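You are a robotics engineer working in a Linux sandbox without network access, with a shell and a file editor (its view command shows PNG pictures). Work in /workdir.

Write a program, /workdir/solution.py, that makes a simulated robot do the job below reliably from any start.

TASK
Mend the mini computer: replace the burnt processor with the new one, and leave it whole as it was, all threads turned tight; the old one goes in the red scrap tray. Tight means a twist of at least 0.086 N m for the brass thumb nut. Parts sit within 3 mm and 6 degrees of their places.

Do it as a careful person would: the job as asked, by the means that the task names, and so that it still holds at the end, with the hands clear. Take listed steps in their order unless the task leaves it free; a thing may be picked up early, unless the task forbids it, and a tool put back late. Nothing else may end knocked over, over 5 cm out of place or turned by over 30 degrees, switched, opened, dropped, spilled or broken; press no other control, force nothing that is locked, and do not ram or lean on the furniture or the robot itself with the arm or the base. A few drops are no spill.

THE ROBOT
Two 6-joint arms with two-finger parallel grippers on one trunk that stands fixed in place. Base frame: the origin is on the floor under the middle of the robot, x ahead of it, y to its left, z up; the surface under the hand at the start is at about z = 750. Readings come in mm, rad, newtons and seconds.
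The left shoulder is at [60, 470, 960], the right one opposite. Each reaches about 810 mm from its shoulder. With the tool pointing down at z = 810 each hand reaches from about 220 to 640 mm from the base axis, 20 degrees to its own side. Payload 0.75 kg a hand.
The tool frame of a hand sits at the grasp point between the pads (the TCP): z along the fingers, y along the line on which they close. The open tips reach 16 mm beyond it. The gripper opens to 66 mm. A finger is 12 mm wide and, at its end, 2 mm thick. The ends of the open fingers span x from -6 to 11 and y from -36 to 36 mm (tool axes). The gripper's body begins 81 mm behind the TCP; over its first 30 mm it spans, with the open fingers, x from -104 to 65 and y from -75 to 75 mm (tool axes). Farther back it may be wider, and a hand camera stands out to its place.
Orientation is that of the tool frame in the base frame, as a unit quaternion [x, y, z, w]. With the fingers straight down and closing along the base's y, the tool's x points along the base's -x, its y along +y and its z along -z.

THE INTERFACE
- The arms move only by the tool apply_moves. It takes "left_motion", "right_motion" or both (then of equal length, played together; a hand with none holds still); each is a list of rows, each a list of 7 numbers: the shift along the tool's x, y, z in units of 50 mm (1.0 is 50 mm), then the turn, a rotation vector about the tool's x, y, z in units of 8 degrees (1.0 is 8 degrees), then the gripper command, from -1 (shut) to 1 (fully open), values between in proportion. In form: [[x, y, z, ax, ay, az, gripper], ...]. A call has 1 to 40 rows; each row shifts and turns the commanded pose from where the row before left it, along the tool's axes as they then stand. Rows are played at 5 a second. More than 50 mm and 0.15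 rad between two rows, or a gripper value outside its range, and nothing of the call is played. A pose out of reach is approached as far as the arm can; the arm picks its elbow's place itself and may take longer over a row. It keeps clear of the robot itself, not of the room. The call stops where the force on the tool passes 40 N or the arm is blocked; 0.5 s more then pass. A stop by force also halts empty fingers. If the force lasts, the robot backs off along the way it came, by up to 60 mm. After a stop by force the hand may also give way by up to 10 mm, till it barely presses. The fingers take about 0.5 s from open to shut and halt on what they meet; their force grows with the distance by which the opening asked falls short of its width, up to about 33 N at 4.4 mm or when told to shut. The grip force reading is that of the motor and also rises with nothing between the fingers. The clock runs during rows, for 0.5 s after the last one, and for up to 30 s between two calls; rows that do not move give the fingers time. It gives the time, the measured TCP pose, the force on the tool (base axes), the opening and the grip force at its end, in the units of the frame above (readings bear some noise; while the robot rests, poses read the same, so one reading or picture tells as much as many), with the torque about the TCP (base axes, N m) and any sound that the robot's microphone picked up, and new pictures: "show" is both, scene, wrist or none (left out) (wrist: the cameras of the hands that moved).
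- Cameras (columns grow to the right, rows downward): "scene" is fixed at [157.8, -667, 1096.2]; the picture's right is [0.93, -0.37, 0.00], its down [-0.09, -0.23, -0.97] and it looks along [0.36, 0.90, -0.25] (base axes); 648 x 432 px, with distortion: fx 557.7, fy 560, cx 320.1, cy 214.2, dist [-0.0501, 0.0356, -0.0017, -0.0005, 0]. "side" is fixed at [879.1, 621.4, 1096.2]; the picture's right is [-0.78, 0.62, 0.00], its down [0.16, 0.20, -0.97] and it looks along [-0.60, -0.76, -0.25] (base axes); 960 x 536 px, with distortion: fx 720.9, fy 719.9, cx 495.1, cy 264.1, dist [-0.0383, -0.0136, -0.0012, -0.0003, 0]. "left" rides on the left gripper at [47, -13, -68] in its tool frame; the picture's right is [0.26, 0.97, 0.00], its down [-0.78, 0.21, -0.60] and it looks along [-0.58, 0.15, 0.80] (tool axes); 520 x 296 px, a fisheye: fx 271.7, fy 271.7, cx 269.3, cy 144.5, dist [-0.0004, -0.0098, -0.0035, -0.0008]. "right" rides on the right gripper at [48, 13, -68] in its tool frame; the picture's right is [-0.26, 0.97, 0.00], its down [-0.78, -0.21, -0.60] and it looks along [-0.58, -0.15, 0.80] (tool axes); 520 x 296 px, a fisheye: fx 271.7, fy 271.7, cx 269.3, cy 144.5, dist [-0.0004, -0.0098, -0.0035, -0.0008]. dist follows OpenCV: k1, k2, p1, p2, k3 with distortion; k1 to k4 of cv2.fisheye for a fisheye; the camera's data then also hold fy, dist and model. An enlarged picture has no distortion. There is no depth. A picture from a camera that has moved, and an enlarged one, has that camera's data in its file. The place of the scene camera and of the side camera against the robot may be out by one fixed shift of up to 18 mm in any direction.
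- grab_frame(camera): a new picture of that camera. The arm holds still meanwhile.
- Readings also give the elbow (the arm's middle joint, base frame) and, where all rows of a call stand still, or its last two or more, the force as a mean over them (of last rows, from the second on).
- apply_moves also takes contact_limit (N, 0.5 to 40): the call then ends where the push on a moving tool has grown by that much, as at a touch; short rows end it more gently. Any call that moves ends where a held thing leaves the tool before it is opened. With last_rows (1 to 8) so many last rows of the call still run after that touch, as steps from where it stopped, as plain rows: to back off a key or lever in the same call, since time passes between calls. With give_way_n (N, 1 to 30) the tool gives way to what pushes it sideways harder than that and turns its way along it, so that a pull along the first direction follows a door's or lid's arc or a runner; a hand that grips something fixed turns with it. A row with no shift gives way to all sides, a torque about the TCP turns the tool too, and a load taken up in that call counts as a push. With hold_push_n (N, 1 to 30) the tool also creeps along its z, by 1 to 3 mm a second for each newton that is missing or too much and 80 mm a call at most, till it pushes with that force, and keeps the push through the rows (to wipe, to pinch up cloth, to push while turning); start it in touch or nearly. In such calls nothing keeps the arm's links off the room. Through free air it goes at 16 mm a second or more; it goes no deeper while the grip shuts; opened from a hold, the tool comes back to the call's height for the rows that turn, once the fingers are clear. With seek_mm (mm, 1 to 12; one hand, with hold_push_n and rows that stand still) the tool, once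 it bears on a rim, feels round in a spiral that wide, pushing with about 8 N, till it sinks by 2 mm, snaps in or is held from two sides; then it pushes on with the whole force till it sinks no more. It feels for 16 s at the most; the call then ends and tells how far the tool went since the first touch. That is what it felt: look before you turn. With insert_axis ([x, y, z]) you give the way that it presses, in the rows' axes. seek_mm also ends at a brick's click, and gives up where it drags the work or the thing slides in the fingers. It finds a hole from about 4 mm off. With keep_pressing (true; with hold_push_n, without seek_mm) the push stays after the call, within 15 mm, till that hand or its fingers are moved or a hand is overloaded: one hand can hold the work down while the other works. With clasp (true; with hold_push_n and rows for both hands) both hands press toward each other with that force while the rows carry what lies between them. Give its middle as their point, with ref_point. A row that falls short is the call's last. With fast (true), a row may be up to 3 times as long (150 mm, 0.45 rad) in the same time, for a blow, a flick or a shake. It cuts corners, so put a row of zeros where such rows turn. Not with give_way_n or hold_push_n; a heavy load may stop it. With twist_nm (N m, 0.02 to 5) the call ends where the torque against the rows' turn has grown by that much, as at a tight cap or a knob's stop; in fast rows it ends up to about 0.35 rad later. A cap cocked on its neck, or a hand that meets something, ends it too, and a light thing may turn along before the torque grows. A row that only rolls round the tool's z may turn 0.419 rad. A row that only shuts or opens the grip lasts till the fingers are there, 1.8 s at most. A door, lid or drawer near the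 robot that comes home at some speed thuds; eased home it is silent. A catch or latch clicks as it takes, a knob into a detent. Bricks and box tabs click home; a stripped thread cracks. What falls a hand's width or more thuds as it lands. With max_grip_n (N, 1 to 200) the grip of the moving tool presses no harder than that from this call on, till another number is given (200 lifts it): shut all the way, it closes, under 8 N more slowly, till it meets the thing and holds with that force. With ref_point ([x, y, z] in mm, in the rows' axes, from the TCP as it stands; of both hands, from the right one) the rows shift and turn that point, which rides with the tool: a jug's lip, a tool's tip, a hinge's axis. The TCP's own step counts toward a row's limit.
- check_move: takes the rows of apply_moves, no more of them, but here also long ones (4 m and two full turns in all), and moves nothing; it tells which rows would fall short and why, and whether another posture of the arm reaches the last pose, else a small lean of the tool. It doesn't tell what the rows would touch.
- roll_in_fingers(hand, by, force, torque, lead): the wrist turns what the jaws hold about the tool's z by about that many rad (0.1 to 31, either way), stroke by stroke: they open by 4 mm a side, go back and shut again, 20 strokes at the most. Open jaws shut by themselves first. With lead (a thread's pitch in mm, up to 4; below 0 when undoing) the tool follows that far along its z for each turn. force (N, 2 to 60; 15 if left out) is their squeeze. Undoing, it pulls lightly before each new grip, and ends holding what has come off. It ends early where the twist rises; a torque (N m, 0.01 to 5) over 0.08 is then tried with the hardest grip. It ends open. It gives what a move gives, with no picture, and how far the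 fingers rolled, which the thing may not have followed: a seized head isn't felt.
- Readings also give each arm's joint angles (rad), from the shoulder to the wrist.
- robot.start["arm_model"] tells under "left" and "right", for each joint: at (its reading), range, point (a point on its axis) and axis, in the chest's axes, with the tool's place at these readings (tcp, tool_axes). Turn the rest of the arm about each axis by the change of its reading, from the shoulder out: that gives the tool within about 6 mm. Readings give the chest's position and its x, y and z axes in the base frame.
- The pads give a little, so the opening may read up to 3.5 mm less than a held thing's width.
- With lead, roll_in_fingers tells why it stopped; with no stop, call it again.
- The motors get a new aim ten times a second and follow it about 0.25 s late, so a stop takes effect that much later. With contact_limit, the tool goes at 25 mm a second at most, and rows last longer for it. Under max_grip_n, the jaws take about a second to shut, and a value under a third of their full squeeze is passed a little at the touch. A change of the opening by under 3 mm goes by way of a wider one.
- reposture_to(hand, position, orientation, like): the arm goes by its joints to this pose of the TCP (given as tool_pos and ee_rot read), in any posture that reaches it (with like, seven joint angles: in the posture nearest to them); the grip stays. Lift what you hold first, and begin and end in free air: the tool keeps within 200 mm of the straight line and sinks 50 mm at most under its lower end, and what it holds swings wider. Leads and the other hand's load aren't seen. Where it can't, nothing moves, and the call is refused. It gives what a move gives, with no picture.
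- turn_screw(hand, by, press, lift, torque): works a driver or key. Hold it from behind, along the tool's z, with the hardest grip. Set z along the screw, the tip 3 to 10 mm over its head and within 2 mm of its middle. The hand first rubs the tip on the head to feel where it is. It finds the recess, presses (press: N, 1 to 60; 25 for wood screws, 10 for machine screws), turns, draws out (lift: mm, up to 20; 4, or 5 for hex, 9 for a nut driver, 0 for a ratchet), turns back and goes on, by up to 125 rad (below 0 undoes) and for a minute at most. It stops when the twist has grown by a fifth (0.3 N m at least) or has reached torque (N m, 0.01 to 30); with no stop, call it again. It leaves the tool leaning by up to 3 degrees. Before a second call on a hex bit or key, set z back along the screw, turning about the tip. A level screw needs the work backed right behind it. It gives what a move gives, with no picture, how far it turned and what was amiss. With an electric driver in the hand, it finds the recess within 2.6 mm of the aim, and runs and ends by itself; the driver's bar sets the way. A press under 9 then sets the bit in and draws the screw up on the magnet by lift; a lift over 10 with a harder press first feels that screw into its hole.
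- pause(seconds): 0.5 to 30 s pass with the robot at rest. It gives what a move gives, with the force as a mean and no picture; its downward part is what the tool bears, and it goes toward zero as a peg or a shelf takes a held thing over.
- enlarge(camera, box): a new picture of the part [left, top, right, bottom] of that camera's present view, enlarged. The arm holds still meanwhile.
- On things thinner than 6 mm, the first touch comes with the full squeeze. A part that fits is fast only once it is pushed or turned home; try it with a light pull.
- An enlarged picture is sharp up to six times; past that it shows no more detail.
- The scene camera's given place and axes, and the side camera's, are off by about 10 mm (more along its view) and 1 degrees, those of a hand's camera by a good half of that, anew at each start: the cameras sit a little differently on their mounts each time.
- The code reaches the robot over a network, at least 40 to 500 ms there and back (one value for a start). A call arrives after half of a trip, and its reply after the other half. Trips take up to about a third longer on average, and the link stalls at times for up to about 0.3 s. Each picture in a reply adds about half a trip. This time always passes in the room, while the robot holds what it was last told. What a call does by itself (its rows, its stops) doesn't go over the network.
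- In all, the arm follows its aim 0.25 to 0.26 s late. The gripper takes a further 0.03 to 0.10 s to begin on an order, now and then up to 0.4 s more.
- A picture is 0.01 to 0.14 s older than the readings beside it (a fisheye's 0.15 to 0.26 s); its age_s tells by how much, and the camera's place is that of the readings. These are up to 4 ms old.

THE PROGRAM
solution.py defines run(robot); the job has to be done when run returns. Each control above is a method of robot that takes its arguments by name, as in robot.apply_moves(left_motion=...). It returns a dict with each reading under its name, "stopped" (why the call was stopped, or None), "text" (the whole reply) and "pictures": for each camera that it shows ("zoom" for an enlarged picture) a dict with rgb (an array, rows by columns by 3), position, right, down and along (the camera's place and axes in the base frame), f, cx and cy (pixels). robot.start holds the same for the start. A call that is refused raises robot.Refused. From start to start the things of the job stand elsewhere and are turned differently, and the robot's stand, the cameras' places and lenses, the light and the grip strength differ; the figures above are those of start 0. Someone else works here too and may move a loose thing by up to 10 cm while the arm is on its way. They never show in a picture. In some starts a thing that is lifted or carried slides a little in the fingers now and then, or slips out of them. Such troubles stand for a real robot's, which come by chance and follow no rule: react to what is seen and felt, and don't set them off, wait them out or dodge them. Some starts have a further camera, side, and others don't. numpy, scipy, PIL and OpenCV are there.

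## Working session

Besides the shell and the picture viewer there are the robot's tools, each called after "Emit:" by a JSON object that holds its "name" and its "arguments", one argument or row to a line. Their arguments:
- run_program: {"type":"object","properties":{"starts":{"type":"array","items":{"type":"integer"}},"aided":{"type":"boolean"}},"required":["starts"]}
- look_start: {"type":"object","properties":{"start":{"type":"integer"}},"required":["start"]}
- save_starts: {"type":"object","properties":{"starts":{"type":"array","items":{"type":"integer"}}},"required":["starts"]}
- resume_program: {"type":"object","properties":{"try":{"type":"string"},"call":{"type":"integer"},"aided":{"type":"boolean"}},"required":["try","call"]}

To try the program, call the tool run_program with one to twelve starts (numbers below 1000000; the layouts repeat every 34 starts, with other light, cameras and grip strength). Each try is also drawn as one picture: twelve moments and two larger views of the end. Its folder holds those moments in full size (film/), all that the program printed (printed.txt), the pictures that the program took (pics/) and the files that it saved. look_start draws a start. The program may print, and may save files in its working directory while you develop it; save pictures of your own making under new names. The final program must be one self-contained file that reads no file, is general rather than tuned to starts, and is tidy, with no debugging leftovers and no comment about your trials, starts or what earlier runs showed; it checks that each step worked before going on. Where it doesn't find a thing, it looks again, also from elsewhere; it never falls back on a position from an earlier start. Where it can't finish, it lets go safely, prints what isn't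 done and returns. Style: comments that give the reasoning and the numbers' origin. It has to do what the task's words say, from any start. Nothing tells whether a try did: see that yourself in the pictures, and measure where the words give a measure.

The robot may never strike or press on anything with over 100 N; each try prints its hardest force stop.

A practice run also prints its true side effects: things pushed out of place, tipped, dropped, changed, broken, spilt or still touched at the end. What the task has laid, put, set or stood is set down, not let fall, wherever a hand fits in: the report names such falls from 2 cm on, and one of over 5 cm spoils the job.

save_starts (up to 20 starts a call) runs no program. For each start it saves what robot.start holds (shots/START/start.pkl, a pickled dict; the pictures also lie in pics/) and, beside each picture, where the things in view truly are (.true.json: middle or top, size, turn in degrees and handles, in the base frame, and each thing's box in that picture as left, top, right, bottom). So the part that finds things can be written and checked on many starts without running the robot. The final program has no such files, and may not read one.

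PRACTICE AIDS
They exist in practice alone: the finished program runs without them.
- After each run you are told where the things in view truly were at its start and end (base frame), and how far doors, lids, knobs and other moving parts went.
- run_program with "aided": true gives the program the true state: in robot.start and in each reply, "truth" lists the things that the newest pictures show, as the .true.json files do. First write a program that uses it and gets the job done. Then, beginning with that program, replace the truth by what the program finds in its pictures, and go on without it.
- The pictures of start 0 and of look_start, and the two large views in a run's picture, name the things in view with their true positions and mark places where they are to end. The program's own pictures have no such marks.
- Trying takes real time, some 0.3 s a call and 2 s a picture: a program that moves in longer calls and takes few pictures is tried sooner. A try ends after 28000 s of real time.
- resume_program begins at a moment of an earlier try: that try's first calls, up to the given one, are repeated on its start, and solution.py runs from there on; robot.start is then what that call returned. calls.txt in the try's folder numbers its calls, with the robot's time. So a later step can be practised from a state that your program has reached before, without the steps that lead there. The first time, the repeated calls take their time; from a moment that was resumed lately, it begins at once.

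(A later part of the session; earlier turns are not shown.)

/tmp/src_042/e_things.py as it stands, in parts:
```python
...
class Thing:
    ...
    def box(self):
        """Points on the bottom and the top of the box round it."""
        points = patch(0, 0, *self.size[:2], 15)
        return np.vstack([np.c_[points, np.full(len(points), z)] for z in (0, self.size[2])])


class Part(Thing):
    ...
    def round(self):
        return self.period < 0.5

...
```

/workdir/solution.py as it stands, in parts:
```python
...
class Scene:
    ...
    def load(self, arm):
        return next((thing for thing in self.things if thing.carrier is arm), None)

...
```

View /workdir/runs/044_start276/film.png

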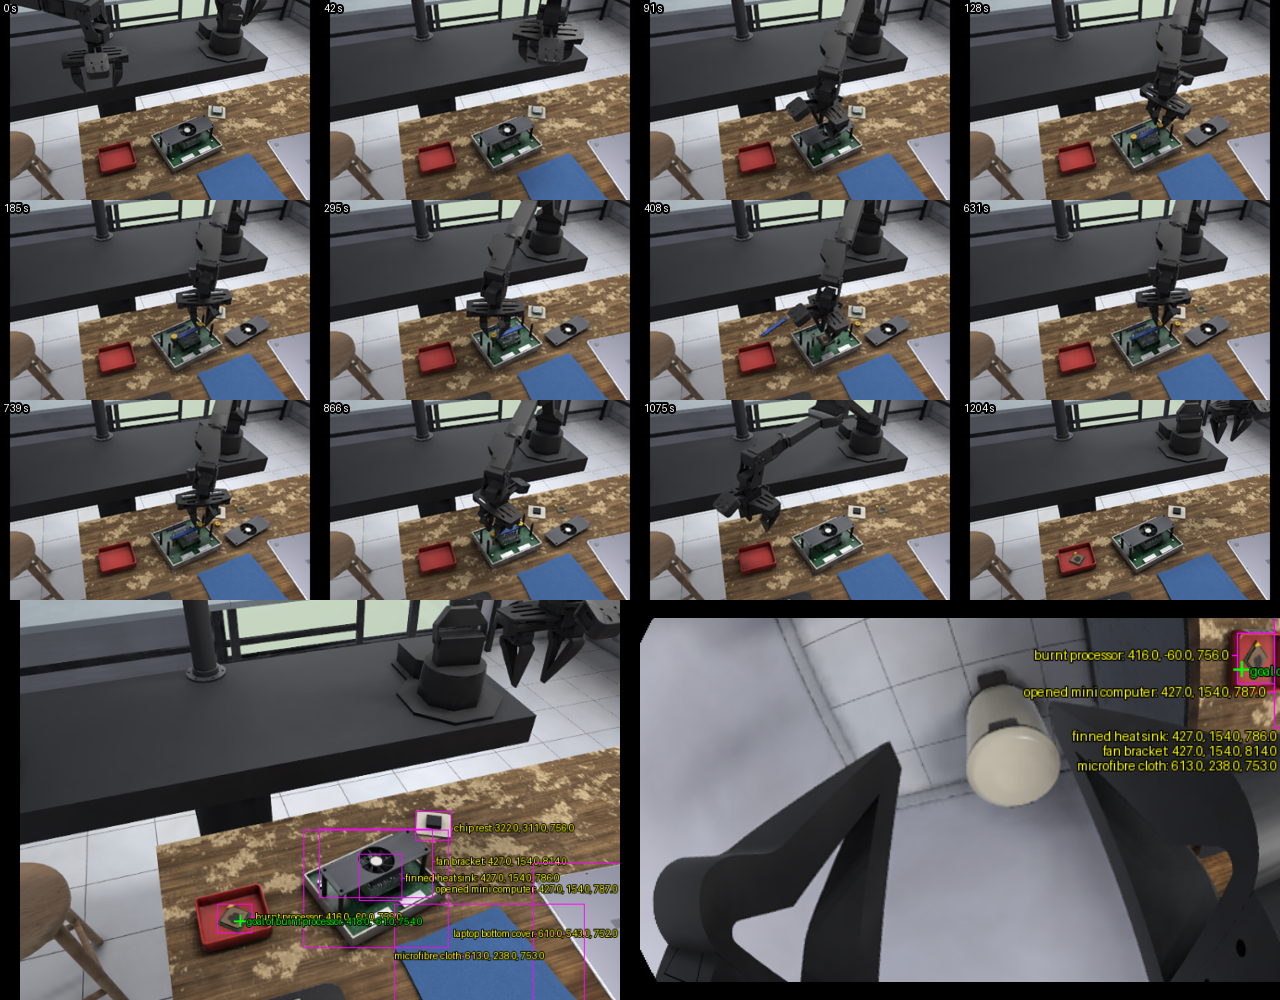

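View /workdir/runs/044_start283/film.png

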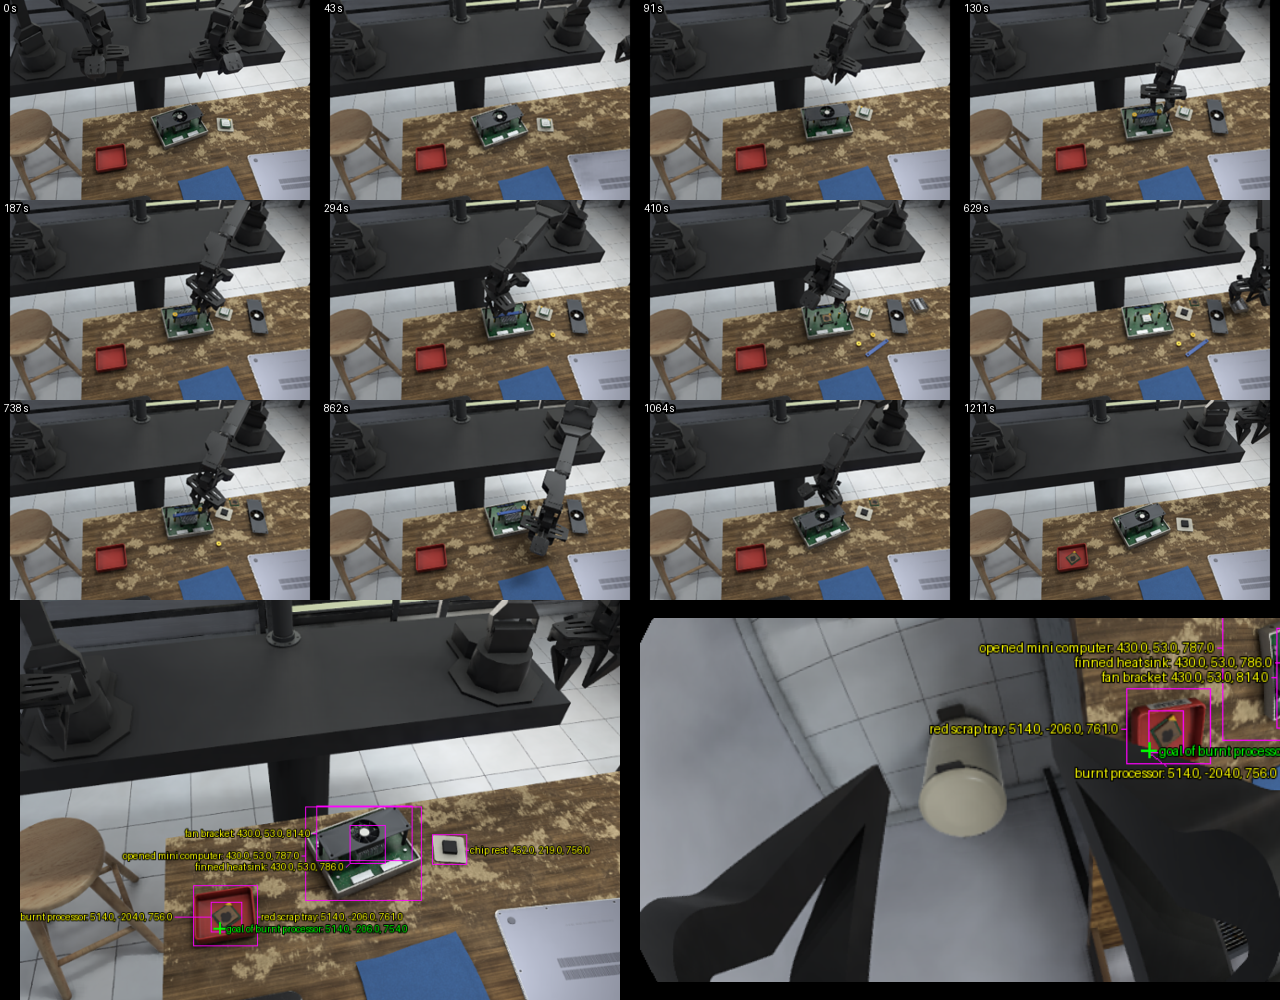

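```bash
cd /workdir && export OMP_NUM_THREADS=1 OPENBLAS_NUM_THREADS=1 && cat runs/044_start276/pics/826_zoom.json | head -c 700; echo; cat dev/mont.py; cat > /tmp/strip.py <<'E'
import sys,glob,os,cv2,numpy as np
d,a,b=sys.argv[1],int(sys.argv[2]),int(sys.argv[3]); cols=int(sys.argv[4]) if len(sys.argv)>4 else 6; W=int(sys.argv[5]) if len(sys.argv)>5 else 300
fs=[f for f in sorted(glob.glob(d+'/pics/*.png')) if a<=int(os.path.basename(f).split('_')[0])<=b]
ims=[]
for f in fs:
    im=cv2.imread(f); im=cv2.resize(im,(W,int(W*0.6)),interpolation=cv2.INTER_AREA)
    cv2.putText(im,os.path.basename(f)[:3],(3,14),0,0.5,(0,255,255),1); ims.append(im)
while len(ims)%cols: ims.append(np.zeros_like(ims[0]))
cv2.imwrite(sys.argv[6] if len(sys.argv)>6 else '/tmp/m.png',np.vstack([np.hstack(ims[i:i+cols]) for i in range(0,len(ims),cols)])); print(len(fs))
E
for s in 276 283; do awk '$2>380 && $2<660' runs/044_start$s/calls.txt | sed -n '1p;$p'; done
python /tmp/strip.py runs/044_start276 290 450 7 250 /tmp/m276.png; python /tmp/strip.py runs/044_start283 300 480 7 250 /tmp/m283.png
```

```text
{"position": [376.1, -86.9, 858.0], "right": [-0.5925, 0.8049, 0.0332], "down": [0.6517, 0.4547, 0.607], "along": [0.4736, 0.3813, -0.7939], "f": 369.1, "cx": 280.8, "cy": 251.9, "age_s": 0.18}
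import sys
from PIL import Image
def mont(files,out,cols=2,scale=1):
    ims=[Image.open(f).convert('RGB') if isinstance(f,str) else Image.fromarray(f) for f in files]
    ims=[i.resize((int(i.width*scale),int(i.height*scale)),Image.LANCZOS) for i in ims]
    w=max(i.width for i in ims); rows=[ims[k:k+cols] for k in range(0,len(ims),cols)]
    H=[max(i.height for i in r) for r in rows]
    M=Image.new('RGB',(w*cols,sum(H))); y=0
    for r,h in zip(rows,H):
        for k,i in enumerate(r): M.paste(i,(k*w,y))
        y+=h
    M.save(out)
if __name__=='__main__':
    mont(sys.argv[3:],'/tmp/m.png',int(sys.argv[1]),float(sys.argv[2]))
246 381.3 s apply_moves
434 659.7 s apply_moves
256 380.6 s apply_moves
442 658.7 s apply_moves
53
55
```

View /tmp/m276.png

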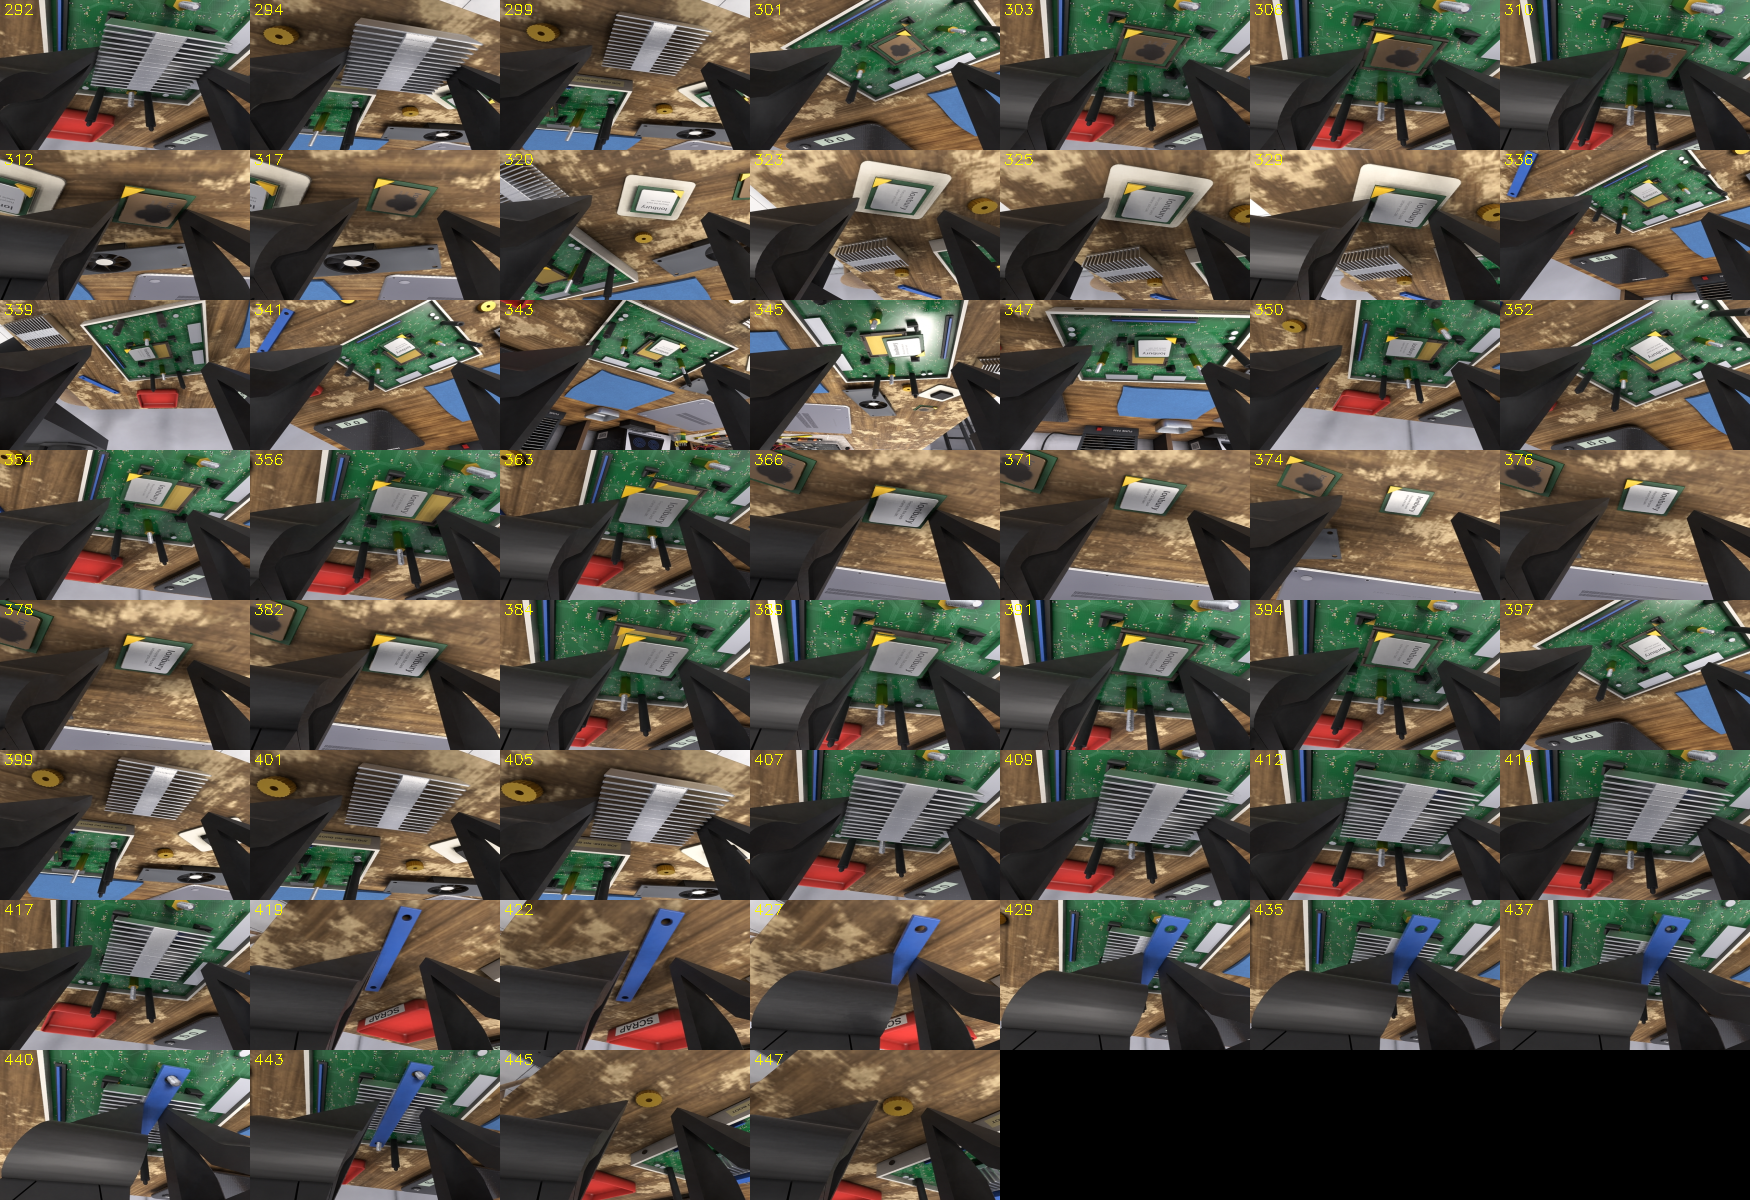

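View /tmp/m283.png

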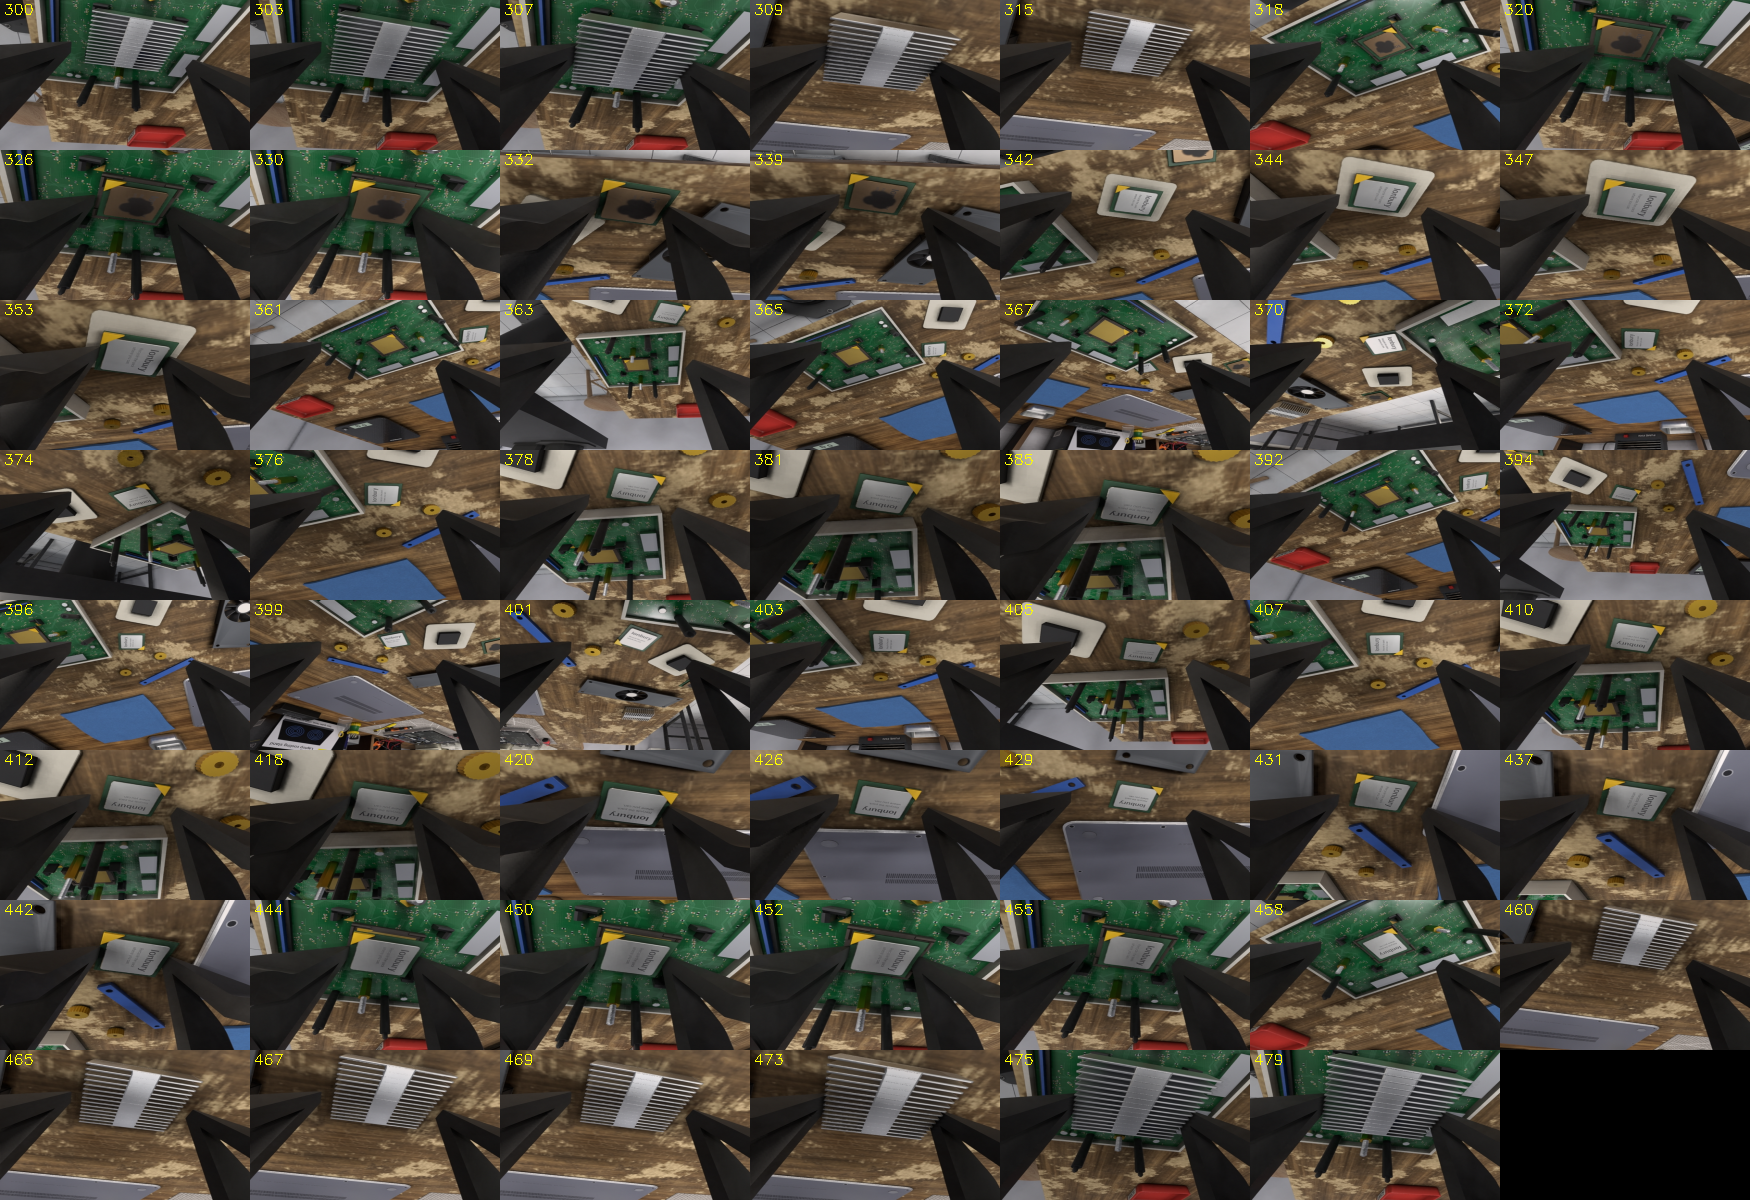

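```bash
cd /workdir && export OMP_NUM_THREADS=1 OPENBLAS_NUM_THREADS=1 && cat > /tmp/nuts.py <<'E'
import glob,os,json,cv2,numpy as np
out=[]
for s in range(276,286):
    fs=sorted(glob.glob(f'runs/044_start{s}/pics/*.png'))
    js=[json.load(open(f[:-4]+'.json')) for f in fs]
    pick=None
    for k in range(len(fs)-1,0,-1):
        im=cv2.imread(fs[k]); h=cv2.cvtColor(im,cv2.COLOR_BGR2HSV).astype(int)
        H,W=im.shape[:2]; c=h[H//8:H*5//8,W*3//8:W*7//8]
        brass=((c[...,0]>16)&(c[...,0]<30)&(c[...,1]>165)&(c[...,2]>70)).mean()
        blue=((c[...,0]>102)&(c[...,0]<122)&(c[...,1]>130)&(c[...,2]>60)).mean()
        if brass>0.012 and blue>0.02: pick=k; break
    im=cv2.resize(cv2.imread(fs[pick]),(440,300),interpolation=cv2.INTER_AREA)
    cv2.putText(im,f'{s} {os.path.basename(fs[pick])[:3]}',(3,18),0,0.6,(0,255,255),2); out.append(im)
out+= [np.zeros_like(out[0])]*2
cv2.imwrite('/tmp/m_nuts.png',np.vstack([np.hstack(out[i:i+4]) for i in range(0,12,4)]))
E
python /tmp/nuts.py; ls runs/044_start276/pics/*.png | tail -34 | head -1; python /tmp/strip.py runs/044_start276 715 830 7 250 /tmp/m276b.png; sed -n 1,10p solution.py
```

```text
runs/044_start276/pics/709_zoom.png
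33
"""Replaces the burnt processor of the mini computer.

The left arm takes off the fan bracket, both thumb nuts, the clamp bar and the heat sink, swaps the processors
(the yellow triangle goes where it was), and builds all up again. The burnt one ends in the scrap tray.

The arms' readings are off by more than the parts' play. So every grip and every insertion is steered by the
hand's camera: the known shapes of the part and of the computer are fitted to the edges in one and the same
picture, where the arm's errors cancel. After a mishap the things are sought anew, and the step is begun again.
"""
import contextlib
```

View /tmp/m_nuts.png

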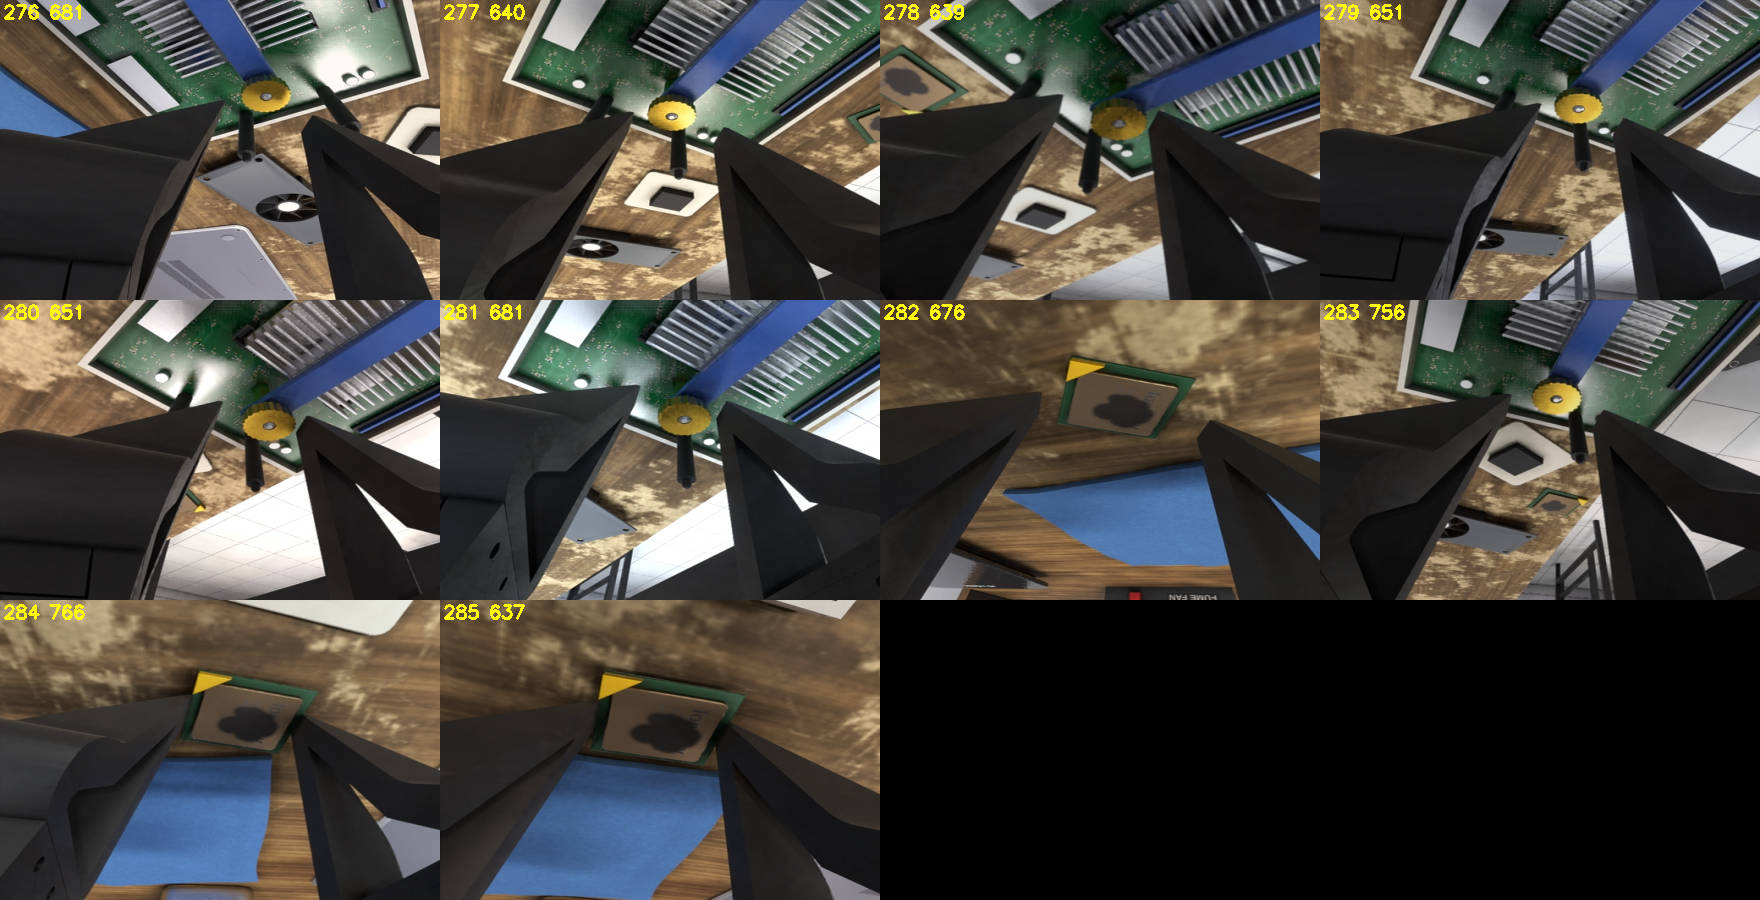

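View /tmp/m276b.png

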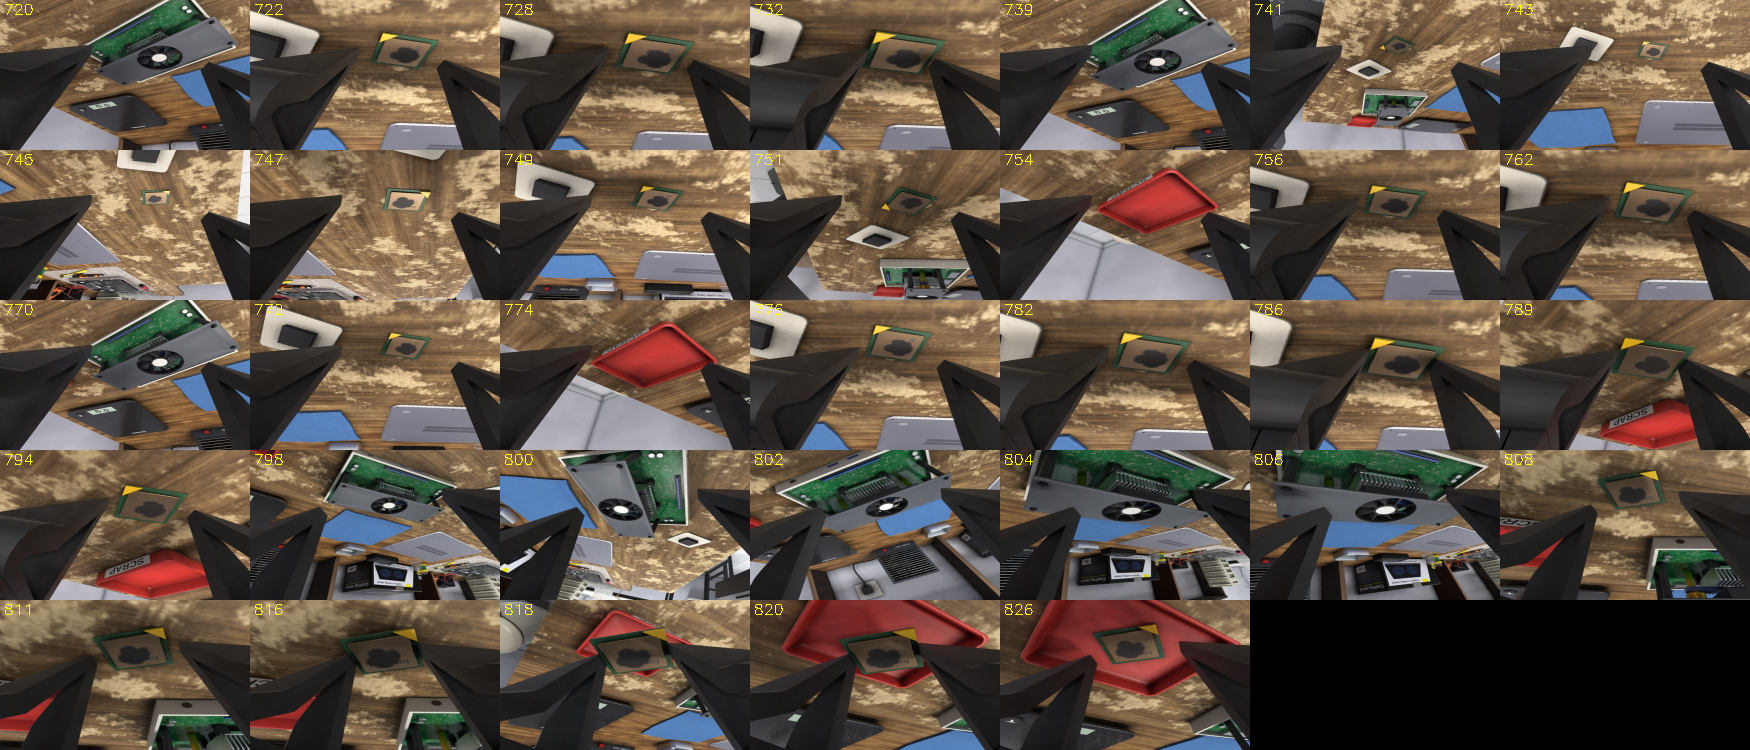

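```bash
cd /workdir && export OMP_NUM_THREADS=1 OPENBLAS_NUM_THREADS=1 && cat > /tmp/nuts.py <<'E'
import glob,os,json,cv2,numpy as np
out=[]
for s in range(276,286):
    fs=sorted(glob.glob(f'runs/044_start{s}/pics/*.png')); picks=[]
    for f in fs[::-1]:
        j=json.load(open(f[:-4]+'.json')); im=cv2.imread(f); h=cv2.cvtColor(im,cv2.COLOR_BGR2HSV).astype(int)
        H,W=im.shape[:2]; box=np.zeros((H,W),bool); box[H//8:H*5//8,W*3//8:W*7//8]=True
        brass=box&(h[...,0]>16)&(h[...,0]<30)&(h[...,1]>165)&(h[...,2]>70)
        blue=box&(h[...,0]>108)&(h[...,0]<124)&(h[...,1]>120)&(h[...,2]>40)
        if j['position'][2]<880 or brass.sum()<0.012*box.sum() or blue.sum()<0.004*box.sum(): continue
        v,u=np.median(np.nonzero(brass),axis=1)
        d=np.array(j['along'])+np.array(j['right'])*(u-j['cx'])/j['f']+np.array(j['down'])*(v-j['cy'])/j['f']
        p=np.array(j['position']); p=p+d*(815-p[2])/d[2]
        if all(np.linalg.norm(p-q)>60 for q in picks):
            picks.append(p); r=W//5; x0=int(np.clip(u-r,0,W-2*r)); y0=int(np.clip(v-r,0,H-2*r))
            c=cv2.resize(im[y0:y0+2*r,x0:x0+2*r],(260,260)); cv2.putText(c,f'{s} {os.path.basename(f)[:3]}',(3,18),0,0.6,(0,255,255),2); out.append(c)
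        if len(picks)==2: break
    print(s,len(picks),np.linalg.norm(picks[0]-picks[-1]).round())
while len(out)%6: out.append(np.zeros_like(out[0]))
cv2.imwrite('/tmp/m_nuts.png',np.vstack([np.hstack(out[i:i+6]) for i in range(0,len(out),6)]))
E
python /tmp/nuts.py
```

```text
276 2 101.0
277 2 96.0
278 2 94.0
279 2 93.0
280 2 89.0
281 2 95.0
282 2 94.0
283 2 92.0
284 2 91.0
285 2 93.0
```

View /tmp/m_nuts.png

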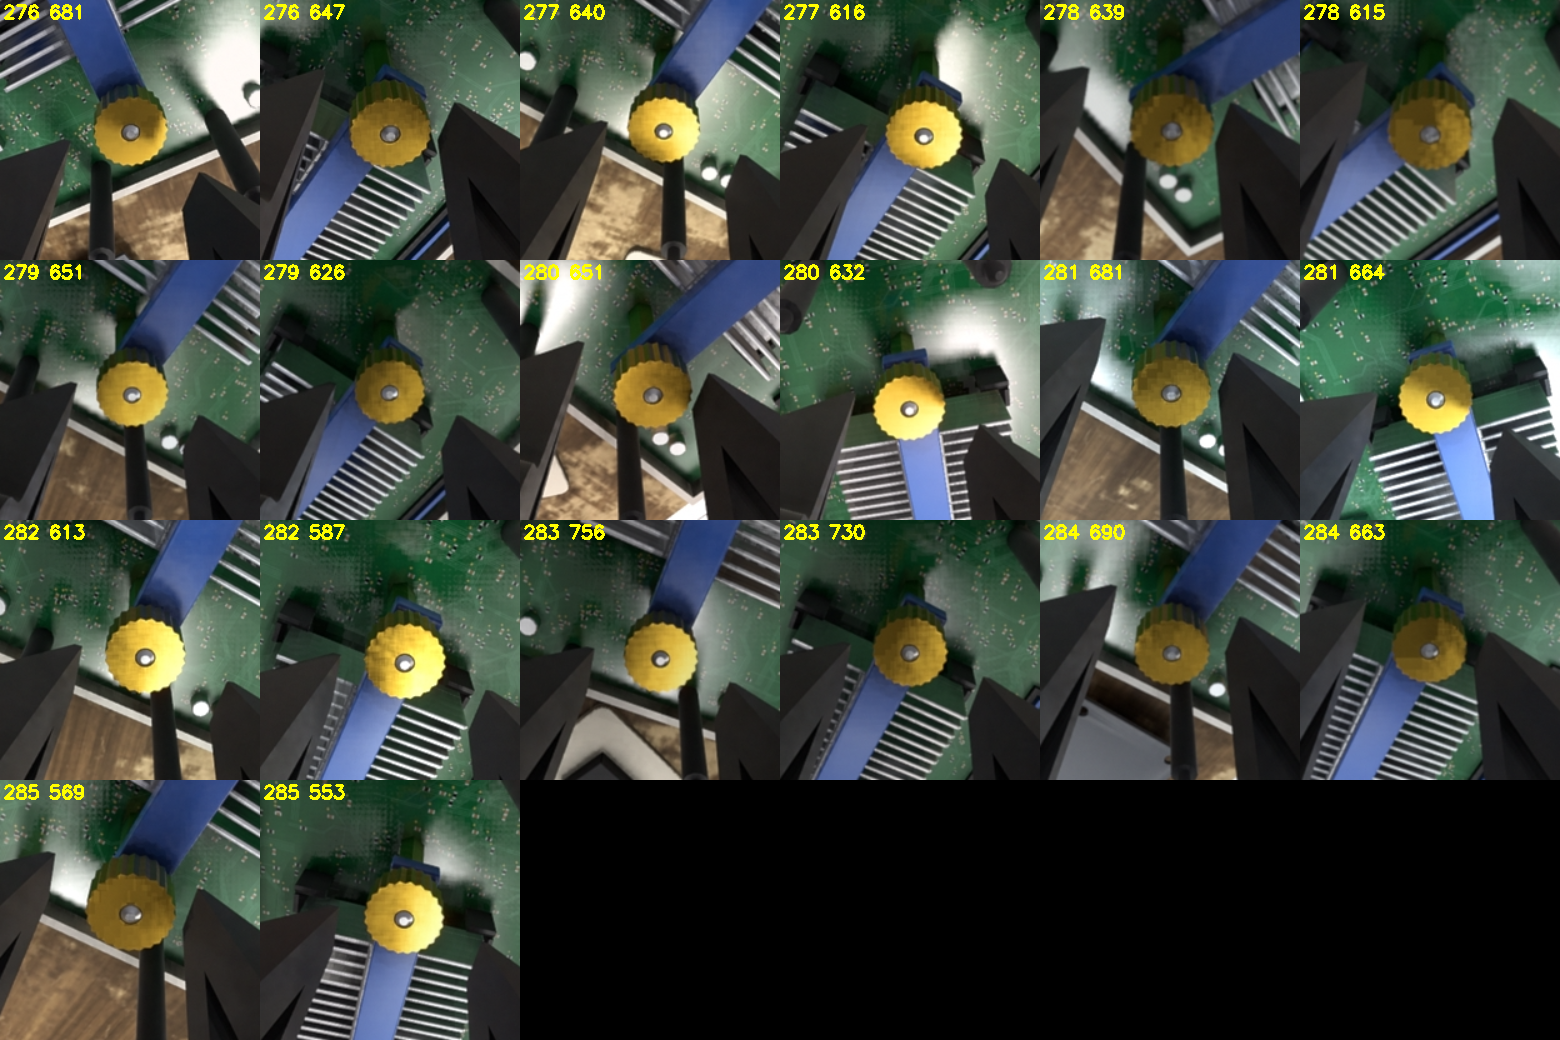

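```bash
cd /workdir && cmp solution.py runs/044_start285/solution.py && cmp solution.py runs/042_start252/solution.py && echo "solution.py is the file that was run"
```

```text
solution.py is the file that was run
```

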